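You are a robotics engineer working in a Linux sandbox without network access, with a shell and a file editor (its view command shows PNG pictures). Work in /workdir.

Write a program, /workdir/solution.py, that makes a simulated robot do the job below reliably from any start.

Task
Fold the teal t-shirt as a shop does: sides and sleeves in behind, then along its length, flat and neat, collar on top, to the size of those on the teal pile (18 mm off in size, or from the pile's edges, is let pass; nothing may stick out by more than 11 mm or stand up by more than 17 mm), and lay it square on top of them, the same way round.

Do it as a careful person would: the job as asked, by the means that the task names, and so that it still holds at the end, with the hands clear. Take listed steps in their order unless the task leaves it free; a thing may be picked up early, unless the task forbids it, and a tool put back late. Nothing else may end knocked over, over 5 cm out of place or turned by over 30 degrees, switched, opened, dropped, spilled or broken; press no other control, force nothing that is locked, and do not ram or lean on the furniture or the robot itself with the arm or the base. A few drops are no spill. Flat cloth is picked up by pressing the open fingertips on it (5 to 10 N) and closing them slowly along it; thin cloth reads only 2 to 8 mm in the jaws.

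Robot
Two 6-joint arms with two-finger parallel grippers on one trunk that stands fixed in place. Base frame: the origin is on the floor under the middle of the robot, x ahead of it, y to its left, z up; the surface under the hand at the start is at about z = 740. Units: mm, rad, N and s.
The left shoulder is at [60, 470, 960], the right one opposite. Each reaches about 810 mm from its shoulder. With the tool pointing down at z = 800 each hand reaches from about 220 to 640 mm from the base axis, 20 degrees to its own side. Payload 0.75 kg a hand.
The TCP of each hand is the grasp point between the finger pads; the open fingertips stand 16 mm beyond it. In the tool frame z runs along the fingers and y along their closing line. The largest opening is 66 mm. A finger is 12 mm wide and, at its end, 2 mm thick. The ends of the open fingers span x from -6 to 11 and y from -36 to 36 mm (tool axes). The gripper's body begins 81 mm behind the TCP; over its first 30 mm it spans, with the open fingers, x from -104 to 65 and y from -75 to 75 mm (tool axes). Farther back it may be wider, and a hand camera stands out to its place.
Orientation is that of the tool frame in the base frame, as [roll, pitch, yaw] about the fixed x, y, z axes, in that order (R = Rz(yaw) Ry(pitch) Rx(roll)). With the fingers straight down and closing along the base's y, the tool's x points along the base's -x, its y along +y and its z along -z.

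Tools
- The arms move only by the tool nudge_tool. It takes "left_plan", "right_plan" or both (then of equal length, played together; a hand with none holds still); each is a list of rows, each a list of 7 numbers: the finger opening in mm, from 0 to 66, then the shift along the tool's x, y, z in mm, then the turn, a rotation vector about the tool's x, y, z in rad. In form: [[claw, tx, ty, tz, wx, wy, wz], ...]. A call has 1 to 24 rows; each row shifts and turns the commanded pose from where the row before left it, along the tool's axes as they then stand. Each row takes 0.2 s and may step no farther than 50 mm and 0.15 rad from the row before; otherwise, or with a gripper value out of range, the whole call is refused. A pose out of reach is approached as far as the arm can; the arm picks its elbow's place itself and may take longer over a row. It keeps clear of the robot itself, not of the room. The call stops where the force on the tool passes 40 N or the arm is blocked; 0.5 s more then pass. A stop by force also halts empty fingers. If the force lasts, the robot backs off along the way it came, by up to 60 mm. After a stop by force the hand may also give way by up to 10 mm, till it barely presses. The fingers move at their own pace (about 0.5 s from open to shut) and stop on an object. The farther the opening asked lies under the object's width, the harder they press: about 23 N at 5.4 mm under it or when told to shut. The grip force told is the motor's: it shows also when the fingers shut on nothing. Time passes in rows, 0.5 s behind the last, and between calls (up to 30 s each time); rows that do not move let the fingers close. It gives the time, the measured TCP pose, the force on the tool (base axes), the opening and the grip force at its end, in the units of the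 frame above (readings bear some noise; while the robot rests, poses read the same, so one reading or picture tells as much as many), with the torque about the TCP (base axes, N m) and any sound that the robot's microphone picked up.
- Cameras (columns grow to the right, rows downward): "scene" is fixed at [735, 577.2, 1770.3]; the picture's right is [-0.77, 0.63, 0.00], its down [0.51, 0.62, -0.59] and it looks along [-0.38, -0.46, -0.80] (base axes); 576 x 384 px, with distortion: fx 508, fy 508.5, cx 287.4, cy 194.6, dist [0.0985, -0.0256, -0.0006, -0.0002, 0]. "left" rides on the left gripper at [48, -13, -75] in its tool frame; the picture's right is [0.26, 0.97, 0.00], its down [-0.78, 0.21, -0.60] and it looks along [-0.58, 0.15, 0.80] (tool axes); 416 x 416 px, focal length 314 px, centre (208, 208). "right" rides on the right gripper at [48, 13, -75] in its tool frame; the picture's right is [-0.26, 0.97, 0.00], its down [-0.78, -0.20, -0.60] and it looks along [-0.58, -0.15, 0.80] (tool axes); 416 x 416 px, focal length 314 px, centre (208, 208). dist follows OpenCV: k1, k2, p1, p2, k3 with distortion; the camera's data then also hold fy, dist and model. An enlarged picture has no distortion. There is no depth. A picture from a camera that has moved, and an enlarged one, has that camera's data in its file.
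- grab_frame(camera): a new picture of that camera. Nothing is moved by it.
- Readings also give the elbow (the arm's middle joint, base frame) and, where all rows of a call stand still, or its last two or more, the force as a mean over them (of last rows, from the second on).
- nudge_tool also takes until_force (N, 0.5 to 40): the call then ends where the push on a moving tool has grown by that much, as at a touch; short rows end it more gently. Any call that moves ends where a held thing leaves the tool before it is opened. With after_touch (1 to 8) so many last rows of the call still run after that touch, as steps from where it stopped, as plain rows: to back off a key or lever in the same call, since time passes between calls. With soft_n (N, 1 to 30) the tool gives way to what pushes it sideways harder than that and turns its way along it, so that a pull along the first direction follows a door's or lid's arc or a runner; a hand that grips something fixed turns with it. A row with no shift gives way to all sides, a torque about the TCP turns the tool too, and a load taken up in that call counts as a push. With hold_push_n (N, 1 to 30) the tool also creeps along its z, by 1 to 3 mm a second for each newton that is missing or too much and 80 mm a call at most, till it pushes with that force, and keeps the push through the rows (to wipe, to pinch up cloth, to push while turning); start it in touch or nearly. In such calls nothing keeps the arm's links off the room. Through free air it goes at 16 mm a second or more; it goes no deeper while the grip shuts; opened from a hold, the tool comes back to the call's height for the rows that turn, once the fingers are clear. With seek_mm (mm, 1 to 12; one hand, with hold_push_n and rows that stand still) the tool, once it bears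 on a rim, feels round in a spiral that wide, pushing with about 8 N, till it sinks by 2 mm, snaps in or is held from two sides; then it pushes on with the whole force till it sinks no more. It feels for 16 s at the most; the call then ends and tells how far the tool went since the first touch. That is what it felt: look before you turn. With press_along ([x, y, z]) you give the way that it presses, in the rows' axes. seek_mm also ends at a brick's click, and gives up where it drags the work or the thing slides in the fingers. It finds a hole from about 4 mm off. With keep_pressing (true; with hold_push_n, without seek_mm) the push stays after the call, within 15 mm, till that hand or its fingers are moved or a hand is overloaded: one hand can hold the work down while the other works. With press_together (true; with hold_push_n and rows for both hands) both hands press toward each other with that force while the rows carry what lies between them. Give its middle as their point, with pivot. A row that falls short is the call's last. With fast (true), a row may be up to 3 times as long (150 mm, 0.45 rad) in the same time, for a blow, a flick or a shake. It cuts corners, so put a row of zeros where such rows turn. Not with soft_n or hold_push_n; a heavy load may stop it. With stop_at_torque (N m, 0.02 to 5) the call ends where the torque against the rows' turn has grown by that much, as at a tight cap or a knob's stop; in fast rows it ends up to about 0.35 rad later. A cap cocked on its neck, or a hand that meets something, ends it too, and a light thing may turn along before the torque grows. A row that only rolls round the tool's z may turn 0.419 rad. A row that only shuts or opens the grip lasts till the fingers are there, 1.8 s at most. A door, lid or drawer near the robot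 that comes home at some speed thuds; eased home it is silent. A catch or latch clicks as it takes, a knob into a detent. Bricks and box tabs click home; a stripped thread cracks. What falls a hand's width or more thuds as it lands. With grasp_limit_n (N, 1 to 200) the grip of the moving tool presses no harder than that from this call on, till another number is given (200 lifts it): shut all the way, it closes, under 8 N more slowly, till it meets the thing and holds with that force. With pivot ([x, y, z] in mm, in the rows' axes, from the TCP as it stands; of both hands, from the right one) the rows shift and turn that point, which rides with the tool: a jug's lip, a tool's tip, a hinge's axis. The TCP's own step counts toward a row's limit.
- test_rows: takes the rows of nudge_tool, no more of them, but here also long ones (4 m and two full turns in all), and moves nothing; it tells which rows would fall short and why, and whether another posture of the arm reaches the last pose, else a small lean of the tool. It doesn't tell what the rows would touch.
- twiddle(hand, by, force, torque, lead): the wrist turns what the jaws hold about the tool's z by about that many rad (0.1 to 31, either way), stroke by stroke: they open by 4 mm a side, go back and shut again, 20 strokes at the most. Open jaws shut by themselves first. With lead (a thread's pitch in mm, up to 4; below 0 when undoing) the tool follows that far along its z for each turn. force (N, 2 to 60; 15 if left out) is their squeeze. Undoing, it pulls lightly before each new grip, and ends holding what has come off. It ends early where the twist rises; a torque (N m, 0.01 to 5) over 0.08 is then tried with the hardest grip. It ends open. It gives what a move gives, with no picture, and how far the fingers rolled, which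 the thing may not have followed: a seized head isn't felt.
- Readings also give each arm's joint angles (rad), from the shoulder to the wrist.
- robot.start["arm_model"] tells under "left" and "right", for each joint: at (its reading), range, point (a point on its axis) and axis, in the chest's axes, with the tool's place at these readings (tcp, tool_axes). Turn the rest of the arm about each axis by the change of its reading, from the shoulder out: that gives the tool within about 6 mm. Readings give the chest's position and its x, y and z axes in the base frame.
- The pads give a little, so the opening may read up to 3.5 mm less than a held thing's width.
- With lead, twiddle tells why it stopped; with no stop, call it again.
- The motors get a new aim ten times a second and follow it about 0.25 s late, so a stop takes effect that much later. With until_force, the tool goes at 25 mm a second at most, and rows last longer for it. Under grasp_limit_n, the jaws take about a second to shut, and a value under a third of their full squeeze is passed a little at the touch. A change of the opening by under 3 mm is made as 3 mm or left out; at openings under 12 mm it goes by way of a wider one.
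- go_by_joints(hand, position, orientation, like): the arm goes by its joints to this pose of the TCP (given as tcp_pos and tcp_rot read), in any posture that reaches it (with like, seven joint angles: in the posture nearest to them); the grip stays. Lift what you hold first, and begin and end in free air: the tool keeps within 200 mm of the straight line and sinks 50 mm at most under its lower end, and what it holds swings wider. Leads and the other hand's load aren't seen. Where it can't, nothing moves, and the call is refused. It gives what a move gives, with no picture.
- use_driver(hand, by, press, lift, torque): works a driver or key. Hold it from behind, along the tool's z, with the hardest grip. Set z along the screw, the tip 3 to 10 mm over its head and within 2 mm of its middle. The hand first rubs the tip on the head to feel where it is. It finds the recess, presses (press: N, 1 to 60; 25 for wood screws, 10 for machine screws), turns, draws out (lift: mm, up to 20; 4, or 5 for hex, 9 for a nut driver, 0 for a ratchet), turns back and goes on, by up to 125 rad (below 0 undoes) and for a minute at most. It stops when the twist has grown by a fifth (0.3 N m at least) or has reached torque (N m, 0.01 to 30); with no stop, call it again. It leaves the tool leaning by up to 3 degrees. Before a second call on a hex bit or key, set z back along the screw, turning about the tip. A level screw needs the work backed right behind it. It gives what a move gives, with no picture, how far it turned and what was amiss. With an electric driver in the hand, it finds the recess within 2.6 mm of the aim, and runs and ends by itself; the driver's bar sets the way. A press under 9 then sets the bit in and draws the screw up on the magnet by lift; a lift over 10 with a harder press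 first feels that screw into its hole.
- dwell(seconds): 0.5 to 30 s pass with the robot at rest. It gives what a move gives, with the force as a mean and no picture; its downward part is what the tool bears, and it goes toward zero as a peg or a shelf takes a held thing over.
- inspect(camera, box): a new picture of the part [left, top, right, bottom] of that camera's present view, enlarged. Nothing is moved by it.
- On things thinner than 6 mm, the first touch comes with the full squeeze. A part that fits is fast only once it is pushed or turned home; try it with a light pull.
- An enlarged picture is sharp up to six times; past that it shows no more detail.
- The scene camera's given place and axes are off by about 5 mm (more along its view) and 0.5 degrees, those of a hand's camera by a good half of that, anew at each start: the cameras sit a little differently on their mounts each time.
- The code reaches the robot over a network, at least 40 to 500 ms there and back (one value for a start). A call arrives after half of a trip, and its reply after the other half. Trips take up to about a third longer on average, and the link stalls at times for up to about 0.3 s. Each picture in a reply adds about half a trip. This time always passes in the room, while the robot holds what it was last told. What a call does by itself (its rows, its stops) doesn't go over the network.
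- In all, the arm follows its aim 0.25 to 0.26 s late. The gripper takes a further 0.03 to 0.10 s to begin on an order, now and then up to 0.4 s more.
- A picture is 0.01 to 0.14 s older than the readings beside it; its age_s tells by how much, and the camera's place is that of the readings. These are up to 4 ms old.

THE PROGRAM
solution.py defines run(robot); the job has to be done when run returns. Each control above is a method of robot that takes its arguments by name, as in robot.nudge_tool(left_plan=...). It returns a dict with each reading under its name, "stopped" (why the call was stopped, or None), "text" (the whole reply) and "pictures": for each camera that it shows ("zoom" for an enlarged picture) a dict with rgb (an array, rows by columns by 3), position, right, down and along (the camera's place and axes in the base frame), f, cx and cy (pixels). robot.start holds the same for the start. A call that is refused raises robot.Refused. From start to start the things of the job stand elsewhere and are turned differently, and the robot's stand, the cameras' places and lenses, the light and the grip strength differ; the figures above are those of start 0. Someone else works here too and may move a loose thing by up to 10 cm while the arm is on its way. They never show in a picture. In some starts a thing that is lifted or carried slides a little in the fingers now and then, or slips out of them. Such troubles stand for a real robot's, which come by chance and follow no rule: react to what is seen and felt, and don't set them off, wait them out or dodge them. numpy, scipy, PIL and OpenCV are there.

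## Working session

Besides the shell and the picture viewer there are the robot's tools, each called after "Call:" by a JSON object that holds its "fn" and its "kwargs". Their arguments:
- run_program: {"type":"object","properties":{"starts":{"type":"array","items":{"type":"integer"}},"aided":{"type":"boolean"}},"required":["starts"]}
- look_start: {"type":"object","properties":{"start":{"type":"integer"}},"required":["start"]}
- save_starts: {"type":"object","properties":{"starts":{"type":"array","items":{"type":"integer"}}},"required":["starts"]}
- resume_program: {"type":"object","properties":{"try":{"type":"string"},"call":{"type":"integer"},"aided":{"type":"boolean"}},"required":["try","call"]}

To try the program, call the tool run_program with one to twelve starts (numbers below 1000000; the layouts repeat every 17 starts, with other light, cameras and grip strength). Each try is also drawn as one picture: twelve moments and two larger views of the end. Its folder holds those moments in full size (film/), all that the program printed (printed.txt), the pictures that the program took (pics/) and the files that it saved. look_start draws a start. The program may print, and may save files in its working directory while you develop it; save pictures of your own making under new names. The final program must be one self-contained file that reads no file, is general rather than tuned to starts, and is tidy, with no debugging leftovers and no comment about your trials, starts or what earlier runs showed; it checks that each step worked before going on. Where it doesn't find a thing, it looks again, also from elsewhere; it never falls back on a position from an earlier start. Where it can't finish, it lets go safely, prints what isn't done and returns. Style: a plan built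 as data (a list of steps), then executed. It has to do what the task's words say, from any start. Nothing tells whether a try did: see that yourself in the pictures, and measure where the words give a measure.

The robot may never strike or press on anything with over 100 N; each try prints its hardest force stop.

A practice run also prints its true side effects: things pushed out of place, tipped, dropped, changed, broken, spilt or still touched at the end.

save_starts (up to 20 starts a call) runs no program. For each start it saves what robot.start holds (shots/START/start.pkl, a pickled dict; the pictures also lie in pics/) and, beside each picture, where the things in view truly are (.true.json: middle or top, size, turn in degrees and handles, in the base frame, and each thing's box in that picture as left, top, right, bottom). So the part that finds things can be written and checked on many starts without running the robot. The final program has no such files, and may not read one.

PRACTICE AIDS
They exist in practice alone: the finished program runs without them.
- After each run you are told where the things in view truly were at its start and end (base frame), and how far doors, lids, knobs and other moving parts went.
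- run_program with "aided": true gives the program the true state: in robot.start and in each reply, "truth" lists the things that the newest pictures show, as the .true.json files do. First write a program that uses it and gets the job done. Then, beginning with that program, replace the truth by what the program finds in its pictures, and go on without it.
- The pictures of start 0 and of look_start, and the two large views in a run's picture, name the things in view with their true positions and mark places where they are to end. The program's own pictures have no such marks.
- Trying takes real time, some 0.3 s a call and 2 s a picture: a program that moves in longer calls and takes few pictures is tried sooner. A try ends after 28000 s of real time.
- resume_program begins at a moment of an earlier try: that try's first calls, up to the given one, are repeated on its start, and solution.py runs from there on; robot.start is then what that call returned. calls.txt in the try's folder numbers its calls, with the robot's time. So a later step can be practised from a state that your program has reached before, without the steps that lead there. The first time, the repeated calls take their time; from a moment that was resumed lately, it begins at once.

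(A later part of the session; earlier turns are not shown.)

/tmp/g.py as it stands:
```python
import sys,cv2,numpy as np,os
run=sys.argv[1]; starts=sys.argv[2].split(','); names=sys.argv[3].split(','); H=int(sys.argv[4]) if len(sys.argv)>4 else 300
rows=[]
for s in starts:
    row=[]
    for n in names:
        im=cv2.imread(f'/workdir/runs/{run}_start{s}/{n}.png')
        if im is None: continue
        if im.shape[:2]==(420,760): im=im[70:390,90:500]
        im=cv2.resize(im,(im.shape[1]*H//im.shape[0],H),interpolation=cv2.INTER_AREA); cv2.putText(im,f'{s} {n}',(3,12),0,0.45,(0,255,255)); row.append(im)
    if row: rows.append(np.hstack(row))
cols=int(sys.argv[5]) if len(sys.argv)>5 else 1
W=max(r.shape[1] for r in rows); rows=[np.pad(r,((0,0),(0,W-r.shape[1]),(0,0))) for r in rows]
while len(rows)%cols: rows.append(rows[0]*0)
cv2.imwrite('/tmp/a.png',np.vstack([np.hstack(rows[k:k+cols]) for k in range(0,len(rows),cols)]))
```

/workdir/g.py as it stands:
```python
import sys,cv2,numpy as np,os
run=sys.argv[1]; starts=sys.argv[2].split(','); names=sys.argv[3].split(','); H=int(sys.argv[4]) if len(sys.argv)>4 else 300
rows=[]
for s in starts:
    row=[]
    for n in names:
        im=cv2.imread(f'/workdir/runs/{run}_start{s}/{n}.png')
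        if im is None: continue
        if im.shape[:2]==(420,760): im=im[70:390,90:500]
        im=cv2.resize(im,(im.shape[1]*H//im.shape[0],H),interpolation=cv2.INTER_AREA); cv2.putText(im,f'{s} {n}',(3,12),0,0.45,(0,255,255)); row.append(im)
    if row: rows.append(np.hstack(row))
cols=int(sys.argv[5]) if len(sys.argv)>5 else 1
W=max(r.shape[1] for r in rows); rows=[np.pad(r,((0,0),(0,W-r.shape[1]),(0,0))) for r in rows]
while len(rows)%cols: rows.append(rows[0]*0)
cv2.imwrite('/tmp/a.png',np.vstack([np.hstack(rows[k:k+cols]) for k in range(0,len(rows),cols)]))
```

```bash
cd /workdir && cat sim/twin.py sim/w1.py sim/lib.py sim/t7.py sim/t8.py; cat d2/x.py r.py ld.py
```

```text
"""mock robot with the surrogate cloth, rendered cameras and clearance checks"""
import sys,os; sys.path[:0]=['/workdir','/workdir/sim']
from cl import *
import solution as P, pickle
np.set_printoptions(suppress=True,precision=2,linewidth=200)
Z=np.array([0,0,740.]); FL=np.diag([-1.,1,-1])
def parts(h,gap):
    s=-1 if h=='left' else 1; g=gap/2
    d=dict(tips=[(x,y*(g+3),16) for x in(-6,11) for y in(-1,1)],fing=[(x*k,y*(g+3+19*k),16-76*k) for x in(-15,15) for y in(-1,1) for k in (.25,.5,1)],rail=[(x,y*max(55,g+42),z) for x in(-20,20) for y in(-1,0,1) for z in(-81,-111)],
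      brk=[(x,y*35,z) for x in (-104,-60) for y in(-1,0,1) for z in(-81,-111)],cam=[(x,13*s+y*22,z) for x,z in((65,-70),(75,-100),(40,-65)) for y in(-1,1)],wrist=[(x*35,y*35,z) for x in(-1,1) for y in(-1,1) for z in(-150,-200)])
    return np.vstack(list(d.values())).astype(float),sum([[k]*len(v) for k,v in d.items()],[])
class Twin:
    class Refused(Exception): pass
    def __init__(s,cloth,pile,seed=0):
        s.start=pickle.load(open('/workdir/shots/0/start.pkl','rb')); s.c=cloth; s.pile=np.array(pile,float); s.t=0; s.seen=set(); s.j={}; s.out=[]; s.rng=np.random.default_rng(seed)
        s.p={h:(np.array(s.start[h+'_tcp_pos'],float),Rot.from_euler('xyz',s.start[h+'_tcp_rot']).as_matrix()) for h in P.HANDS}; s.g={'left':66,'right':66}; s.floor={h:0 for h in P.HANDS}
    def say(s,key,*a):
        key=(key,int(s.t/6))
        if key not in s.seen: s.seen.add(key); s.out.append(' '.join(map(str,('  t',round(s.t),*key[0],*a))))
    def real(s,h):
        p,R=s.p[h]; low=(p+16*R[:,2])[2]-740; return p+[0,0,max(0,2-low)],R
    def reading(s):
        r={'time_s':round(s.t,1),'stopped':None,'text':'','pictures':{}}
        for h in s.p:
            p,R=s.real(h); r[h+'_tcp_pos']=list(p); r[h+'_tcp_rot']=list(Rot.from_matrix(R).as_euler('xyz')); r[h+'_ft_force']=[0,0,0]; r[h+'_finger_gap']=max(2.7*(h in s.c.grips),s.g[h])
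        return r
    def tip(s,h): p,R=s.real(h); return p+16*R[:,2]-Z,R@FL
    def check(s):
        pts={}
        for h in s.p:
            p,R=s.real(h); q=P.pose_of(h,p,R); j=P.joints(h,q); L,names=parts(h,s.g[h]); X=pts[h]=p+L@R.T
            if j is None or j[2]<0.3 or j[1]>1.2217 or abs(j[5])>3.05 or j[4]>2.19 or abs(j[3])>3.05: s.say(('UNREACH',h),q.round(2),None if j is None else j.round(2))
            elif h in s.j and np.abs(j-s.j[h]).max()>0.5: s.say(('JUMP',h),q.round(2),s.j[h].round(2),j.round(2))
            if j is not None: s.j[h]=j
            d=np.hypot(np.maximum(X[:,0]-170,0),np.maximum(X[:,2]-830,0))
            if d.min()<12: s.say(('BEAM',h,names[d.argmin()]),round(d.min()),q.round(2))
            k=16+X[16:,2].argmin()
            if X[k,2]<750: s.say(('TABLE',h,names[k]),round(X[k,2]),q.round(2))
            loc=P.spin(X[:,:2]-s.pile[:2],-s.pile[2]); ins=(np.abs(loc)<[125,110]).all(1)&(X[:,2]<785)
            if ins.any() and not s.pushing: s.say(('PILE',h,names[np.flatnonzero(ins)[0]]),q.round(2))
        D=np.linalg.norm(pts['left'][:,None]-pts['right'],axis=2)
        if D.min()<35: i,k=np.unravel_index(D.argmin(),D.shape); s.say(('HANDS',names[i],names[k]),round(D.min()))
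    pushing=False
    def nudge_tool(s,left_plan=None,right_plan=None,**kw):
        plans={h:p for h,p in (('left',left_plan),('right',right_plan)) if p is not None}; n=len(next(iter(plans.values()))); c=s.c; w0=dict(s.g); assert 1<=n<=24
        for k in range(n):
            for h,pl in plans.items():
                r=pl[k]; assert len(pl)==n and np.linalg.norm(r[1:4])<=50 and np.linalg.norm(r[4:])<=0.15 and 0<=r[0]<=66,r
                p,R=s.p[h]; s.p[h]=(p+R@r[1:4],R@Rot.from_rotvec(r[4:]).as_matrix()); s.g[h]=r[0]
                if r[0]>14 and h in c.grips: c.drop(h,sec=.3)
            s.t+=.2; s.check()
            if c.grips and 'hold_push_n' not in kw: c.go(.2,**{h:s.tip(h) for h in c.grips})
        if 'hold_push_n' in kw:
            s.t+=5
            for h in plans:
                p,R=s.tip(h); e=s.rng.normal(0,s.noise,2)
                try: c.grab(h,p[:2]+e,R,w0[h],1 if w0[h]<50 else 2); c.grips[h]['p']=np.array([*p[:2],c.grips[h]['p'][2]])
                except Exception as e: s.say(('EMPTY',h),p)
            c.go(.3)
        elif c.grips or s.had: c.go(.4)
        s.had=bool(c.grips); s.t+=.7; return s.reading()
    had=False; noise=0.
    def render(s,eye,C,f,size):
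        im=np.full((size[1],size[0],3),(150,105,70),'u1'); x=s.c.x+Z; T=s.c.T
        def px(X): d=(X-eye)@C; return np.round((d[:,:2]/np.maximum(d[:,2:],5)*f+np.array(size)/2-.5)*16).astype('i4')
        B=s.pile[:2]+P.spin(np.array([[1,1],[1,-1],[-1,-1],[-1,1]])*[119.,105],s.pile[2]); V=np.array([[*b,z] for z in (750,776) for b in B])
        if (((V-eye)@C)[:,2]>50).all(): cv2.fillConvexPoly(im,cv2.convexHull(px(V)),(70,135,110),cv2.LINE_AA,4)
        N=np.cross(x[T[:,1]]-x[T[:,0]],x[T[:,2]]-x[T[:,0]]); N/=np.linalg.norm(N,axis=1)[:,None]; U=px(x); M=x[T].mean(1); near=((M-eye)*N).sum(1)
        for k in np.argsort(M[:,2]): cv2.fillConvexPoly(im,U[T[k]],tuple(float(v) for v in (np.array([80,150,120.]) if near[k]<0 else np.array([85,140,118.]))*(.5+.55*abs(N[k]@[.3,.3,.9]))),cv2.LINE_8,4)
        return im
    def truth(s): return [dict(name='teal t-shirt',centre=[0,0,0],own_corners=[list(s.c.pt(p)+Z) for p in ((0,175),(0,-175),(358,-272),(358,272))],neck=list(s.c.pt((465,0))+Z),top_z=round(s.c.x[:,2].max()+740))]
    def inspect(s,camera,box):
        s.c.snap('',35,215,size=300,scale=.55); return {'pictures':{'zoom':{'rgb':s.c.frames[-1][...,::-1]}},'truth':s.truth()}
    def grab_frame(s,camera):
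        if camera=='scene': return {'truth':s.truth(),'pictures':{'scene':{'rgb':np.zeros((384,576,3),'u1')}}}
        p,R=s.real(camera); c,A=P.CAMERA[camera]; u,_,v=np.linalg.svd(A); C=R@u@v; s.t+=.3
        return {'pictures':{camera:dict(rgb=s.render(p+R@c,C,314.5,(416,416)),position=p+R@c,right=C[:,0],down=C[:,1],along=C[:,2],f=314.5,cx=208,cy=208)}}
HOME={2:(415,-638,-.42),0:(518,-534,-.14),1:(455,-520,.55),3:(415,-638,-.42),4:(391,-682,.52),5:(423,-674,-.23),6:(375,-698,.3),7:(401,-412,-.25),9:(509,-528,-.1),11:(449,-387,-.42),13:(455,-571,-.35),15:(532,-600,.5),16:(495,-508,.54)}
from twin import *
import traceback
order=[0,1,2,3,4,6,7,9,11,13,15,16]
def job(n):
    L=order[n]; d=f'/workdir/runs/tw_start{L}'; os.system(f'rm -rf {d}; mkdir -p {d}'); os.chdir(d)
    c=Cloth(lb=16); c.x[:,0]+=290; r=Twin(c,HOME[L]); V=P.variant(n); a=P.Arms(r); P.MEM['pile']=(r.pile[:2].copy(),P.way(r.pile[2])); P.log('layout',L,V)
    see=SEE
    def seen(a,robot,near,*k,**kw):
        r.pile=near+r.rng.normal(0,1,3)*[6,6,.04]*(np.abs(near-r.pile).max()>1); r.pushing=False
        c.box=(np.array([*r.pile[:2],0]),np.array([122,107,41.]),12) if r.pile[1]>-80 else None
        return see(a,robot,near,*k,**kw)
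    P.see_pile=seen
    def nxt(*k):
        o=NXT(*k); r.pushing=o[2]>15; return o
    P.next_push=nxt
    try:
        views=P.overview(a,'m4.png',r)[0]
        for step in (P.lay,P.sleeves,P.hems,P.chest,P.transfer): views=step(a,r,V,views); r.out.append(f'{step.__name__} {r.t:.0f}')
    except Exception as e: r.out.append(traceback.format_exc()[-700:])
    print(n,L,'\n'.join(r.out),flush=True)
SEE,NXT=P.see_pile,P.next_push
pmap(job,[int(v) for v in sys.argv[1].split(',')])
from cl import *
A=np.array
def bend(t,at,r,top):
    """t along the sheet; returns (position, height) of a fold with its nose at 'at'"""
    e=t-(at-r); a=np.clip(e/r,0,np.pi); rest=np.maximum(e-np.pi*r,0)
    return np.where(e<0,t,at-r+r*np.sin(a)-rest),np.where(e<0,0,r*(1-np.cos(a))+(top-2*r)*np.clip(rest/30,0,1))
def flat(down=True,**k):
    c=Cloth(**k)
    if down: c.x[:,0]=684-c.P[:,0]
    else: c.x[:,0]+=225
    return c
def strip(down=True,half=104,**k):
    c=flat(down,**k); y=c.P[:,1]; r=8.
    for s,top in ((1,8),(-1,14)):
        m=y*s>0; p,z=bend(y[m]*s,half,r,top); c.x[m,1]=p*s; c.x[m,2]=TH/2+z
    if not down: c.x[:,2]=16+TH-c.x[:,2]
    c.go(.6); return c
def stats(c,name=''):
    x=c.x; lo,hi=x.min(0),x.max(0); a,b=np.percentile(x[:,:2],[4,96],axis=0)
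    return f'{name} L{hi[0]-lo[0]:.0f} W{hi[1]-lo[1]:.0f} z{hi[2]:.0f}'
def flip(c,below=62,y=82,w=36,layers=1,high=70,roll=np.pi,lean=.85,chest=243,speed=170,snap=False,x0=205,low=22,gone=.45,l2=1.):
    xs=x0+below; R=lambda s,f:frame(s*(-1.57+roll*min(f/gone,1)),(-.2+.65*f,-s*(lean+(l2-lean)*f)))
    for h,s in S.items(): c.grab(h,[xs,s*y],R(s,0),w,layers,np.abs(c.P[:,1])<92 if below<36 else None)
    c.go(.3); D=2*(chest-below)-28; ways=[]
    for f,z in ((.03,.45),(.12,.8),(.25,.97),(.45,1),(.65,.95),(.85,.65),(1,0)):
        ways.append({h:(A([xs+D*f,s*y,low+(high-low)*z]),R(s,f)) for h,s in S.items()})
    c.path(ways[:4],speed)
    if snap: c.snap('mid',30,130,scale=.6)
    c.path(ways[4:],speed); c.go(.2); c.drop()
def over(c,src,dst,high,w=32,roll=np.pi,lean=.75,low=14,speed=190,layers=1,gone=.6,prof=((.05,.45),(.2,.85),(.45,1),(.7,.85),(.9,.45),(1,0)),close=0.,order=None):
    """src,dst: {hand:(x,y)}; flips about x by rolling the tool, which points along +x"""
    R=lambda s,f:frame(close-s*roll*(min(f/gone,1)-.5)+(s*np.pi/2 if roll else 0)*0,(lean,0))
    R=lambda s,f:frame(close-s*roll*min(f/gone,1),(lean,0))
    for h in src: c.grab(h,src[h],R(S[h],0),w,layers)
    c.go(.3)
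    for hs in order or [list(src)]:
        c.path([{h:(A([*(A(src[h])+(A(dst[h])-A(src[h]))*f),low+(high-low)*z]),R(S[h],f)) for h in hs} for f,z in prof],speed); c.go(.2); c.drop(*hs,sec=.4)
def edges(c):
    x=c.x; out=[]
    for s in (1,-1): out.append([round(float((x[np.abs(x[:,0]-X)<14,1]*s).max())) for X in (665,570,470,370,265)])
    return out
def nose(c,y,w=44,layers=1,inside=8,yaw=1.57):
    x0=c.x[:,0].min(); s_=np.median(c.P[c.x[:,0]<x0+4,0])
    for h,s in S.items():
        idx=[]
        for yy in (y,2*104-12-y)[:layers]: idx+=list(np.argsort(np.hypot((c.P[:,0]-s_-inside)/1.5,c.P[:,1]-s*yy))[:3])
        idx=A(idx); p=A([x0+12,s*y,10.]); R=frame(yaw); to=c.x[idx]-p; to[:,0]=np.clip(to[:,0],-3,3); to[:,1]=np.clip(to[:,1],-12,12); to[:,2]=np.maximum(22-np.abs(c.P[idx,0]-s_-inside),0)*.8+np.repeat([3,0][:layers],3)
        c.grips[h]=dict(idx=idx,loc=(c.x[idx]-p)@R,to=to@R,p=p,R=R)
    c.go(.3); return x0
def report(c):
    x=c.x; hem=x[c.P[:,0]<1]; col=x[c.P[:,0]>470]; return f'n{x[:,0].min():.0f} h{hem[:,0].mean():.0f} c{col[:,0].mean():.0f}'
from lib import *
import sys
def widths(c):
    x=c.x; x0=x[:,0].min(); out=[]
    for sel in (c.P[:,0]>237,c.P[:,0]<237):
        out.append([int(np.ptp(x[sel&(np.abs(x[:,0]-x0-d)<25),1])) for d in (25,110,195)])
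    return out
def job(k):
    lb,half,inset,layers,mode=k
    c=strip(False,half,lb=lb); X=225+237; y=half-inset
    for h,s in S.items(): c.grab(h,[X,s*y],frame(1.57),40,layers)
    c.go(.3); Q=lambda x,z,l=0:{h:(A([x,s*(y+1),z]),frame(1.57,(l,0))) for h,s in S.items()}
    if mode=='hang': c.path([Q(X+30,60),Q(X+105,170),Q(X+150,262)]); c.go(1.); E=X+150-250; ways=[Q(E+dx,h,.35) for dx,h in ((215,205),(150,140),(80,72),(35,36),(0,18))]
    else:
        H=mode; c.path([Q(X+30,60),Q(X+105,H*.75),Q(X+H+15,H)]); c.go(.6); E=X+15; ways=[Q(E+dx,h,.35) for dx,h in ((H-20,H-30),(130,120),(80,72),(35,36),(0,18))]
    c.snap(str(k),10,150,scale=.6); c.path(ways,150); c.go(.3); c.drop(); w=widths(c); c.snap(str(w),scale=.75)
    print(k,w,'hem',np.linalg.norm(c.pt((0,175))-c.pt((0,-175))).round(),'slv',(c.pt((358,272))-c.pt((358,-272)))[1],stats(c),flush=True); return c.frames
if __name__=='__main__':
    K=[(lb,104,i,l,m) for lb in (10,15) for i,l,m in ((20,1,'hang'),(20,2,'hang'),(45,2,'hang'),(58,2,'hang'),(20,2,200),(45,2,200))]
    F=pmap(job,K); sheet([sum(F[k:k+3],[]) for k in range(0,len(F),3)])
from t7 import *
def job(k):
    lb,half,inset,layers,slack,lean=k
    c=strip(False,half,lb=lb); X=225+237; y=half-inset
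    for (h,s),l in zip(S.items(),layers): c.grab(h,[X,s*y],frame(1.57),48,l)
    c.go(.3); Q=lambda x,z,l=0:{h:(A([x,s*(y-slack/2),z]),frame(1.57,(l,-s*lean))) for h,s in S.items()}
    c.path([Q(X+10,60),Q(X+20,170),Q(X+20,255)]); c.go(1.); E=X+20-240; ways=[Q(E+dx,h,.35) for dx,h in ((205,200),(145,135),(80,72),(35,36),(0,18))]
    c.path(ways,150); c.go(.3); c.drop(); w=widths(c); c.snap(str(k),scale=.75)
    print(k,w,'hem',np.linalg.norm(c.pt((0,175))-c.pt((0,-175))).round(),'slv',(c.pt((358,272))-c.pt((358,-272)))[1],stats(c),flush=True); return c.frames
if __name__=='__main__':
    K=[(lb,half,i,l,sl,0.) for lb in (11,14) for half in (104,) for l in ((2,2),(1,1)) for i in (42,50,58) for sl in (0,10)]
    K+=[(lb,104,50,(2,2),0,l) for lb in (11,14) for l in (-.35,.35)]+[(lb,110,i,(2,2),0,0) for lb in (11,14) for i in (45,53)]+[(12,104,50,(2,1),0,0),(12,104,56,(2,1),0,0),(12,104,66,(1,1),0,0)]
    F=pmap(job,K); sheet([sum(F[k:k+7],[]) for k in range(0,len(F),7)])
def run(robot):
    a=Arms(robot); restore(a); views=[a.view(h) for h in HANDS]+sweep(a,OVER[1:],50)
    m=shirt_in(views,np.array([400,50])); T,u,L=axis_of(m,170); n=-across(u); H=angle_of(n); w=60.
    near,far=ends_on(m,T+u*240,n); log(near,far)
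    firm(a,w,dict(left=grip('left',far-n*30,n,-3.14),right=leaning('right',near+n*30,angle_of(n),.3)),dict(left=-n*5,right=n*5),10.)
    P=Pair(a); go=lambda y,h:P(P.c+u*y,P.h,h,keep=1.)
    for k,(y,h) in enumerate(((-20,100),(-60,180),(-100,262))):
        a.move(step=35,rest=2,**go(y,h)); zoom(robot,f'k{k}',at(P.c+u*y,h/2),(95,80))
    a.move(step=30,**path(go(-70,215),go(0,140),go(65,72),go(110,36),go(135,20)))
    let_go(a,dict.fromkeys(HANDS,u*14),w); top_shot(a,robot,'g0',P.c+u*40,0,-np.pi/2)
"""r.py RUNDIR:CALL ... -> d2/z_resume.py ; with one arg and no call lists moves"""
import sys,pickle,base64,zlib
def load(f):
    out=[]
    with open(f,'rb') as h:
        while True:
            try: out.append(pickle.load(h))
            except EOFError: return out
if __name__=='__main__':
    res=[]
    for a in sys.argv[1:]:
        d,c=a.split(':'); t=[float(l.split()[1]) for l in open(f'runs/{d}/calls.txt') if l.split()[0]==c][0]
        st=[s for s in load(f'runs/{d}/states.pkl') if s['t']<=t+0.05][-1]; print(d,c,t,st['t']); res.append(st)
    open('d2/z_resume.py','w').write("import base64,zlib\nRESUME+=pickle.loads(zlib.decompress(base64.b64decode(%r)))\n"%base64.b64encode(zlib.compress(pickle.dumps(res))))
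import sys,os,pickle,numpy as np,cv2
sys.path.insert(0,'/workdir')
import solution as S
from r import load
np.set_printoptions(suppress=True,precision=2,linewidth=200)
S.log=lambda *a:None
def views(d):
    out=[]
    for k in load(f'/workdir/runs/{d}/views.pkl'):
        v=S.View.__new__(S.View)
        pic=dict(rgb=k['rgb'],position=k['eye'],right=k['rot'][:,0],down=k['rot'][:,1],along=k['rot'][:,2],f=k['focal'],cx=k['centre'][0]+.5,cy=k['centre'][1]+.5)
        q=S.pose_of(k['hand'],*S.tool_at(S.SHOULDER[k['hand']],k['joints']))
        v.__init__(k['hand'],pic,q); v.__dict__.update(k); out.append(v)
    return out
```

```bash
cd /workdir && ls runs | tr '\n' ' '; ls runs/014_start0; python3 g.py 014 0,1,3,4,5,6,7,13,16 m4,m5,f0,f1,g0 220
```

```text
002_start4 003_start0 004_start0 005_start0 005_start1 005_start15 005_start4 005_start6 005_start7 006_start0 006_start11 006_start13 006_start2 006_start8 006_start9 007_start0 007_start11 007_start13 007_start9 008_start0 008_start11 008_start13 008_start2 008_start8 008_start9 009_start0 009_start13 009_start4 009_start7 009_start9 010_start0 011_start13 012_start0 012_start1 012_start11 012_start13 012_start15 012_start16 012_start2 012_start4 012_start5 012_start6 012_start7 012_start9 013_start0 013_start1 013_start11 013_start13 013_start15 013_start16 013_start3 013_start4 013_start5 013_start6 013_start7 013_start9 014_start0 014_start1 014_start11 014_start13 014_start15 014_start16 014_start3 014_start4 014_start5 014_start6 014_start7 014_start9 015_start0 015_start1 015_start11 015_start13 015_start15 015_start16 015_start2 015_start4 015_start5 015_start6 015_start7 015_start9 016_start0 017_start0 017_start1 017_start13 017_start15 017_start16 017_start2 017_start3 017_start4 017_start6 017_start7 017_start8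 017_start9 tw_start0 tw_start1 tw_start11 tw_start13 tw_start15 tw_start16 tw_start2 tw_start3 tw_start4 tw_start6 tw_start7 tw_start9 calls.txt
f0.png
f1.png
film
film.png
g0.png
h0.png
log.txt
m0.png
m1.png
m2.png
m4.png
m5.png
p0.png
pics
printed.txt
solution.py
states.pkl
views.pkl[ WARN:0@0.134] global loadsave.cpp:275 findDecoder imread_('/workdir/runs/014_start1/f1.png'): can't open/read file: check file path/integrity
[ WARN:0@0.134] global loadsave.cpp:275 findDecoder imread_('/workdir/runs/014_start1/g0.png'): can't open/read file: check file path/integrity
[ WARN:0@0.272] global loadsave.cpp:275 findDecoder imread_('/workdir/runs/014_start4/g0.png'): can't open/read file: check file path/integrity
[ WARN:0@0.304] global loadsave.cpp:275 findDecoder imread_('/workdir/runs/014_start5/f0.png'): can't open/read file: check file path/integrity
[ WARN:0@0.304] global loadsave.cpp:275 findDecoder imread_('/workdir/runs/014_start5/f1.png'): can't open/read file: check file path/integrity
[ WARN:0@0.304] global loadsave.cpp:275 findDecoder imread_('/workdir/runs/014_start5/g0.png'): can't open/read file: check file path/integrity
[ WARN:0@0.367] global loadsave.cpp:275 findDecoder imread_('/workdir/runs/014_start6/g0.png'): can't open/read file: check file path/integrity
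[ WARN:0@0.575] global loadsave.cpp:275 findDecoder imread_('/workdir/runs/014_start16/g0.png'): can't open/read file: check file path/integrity
```

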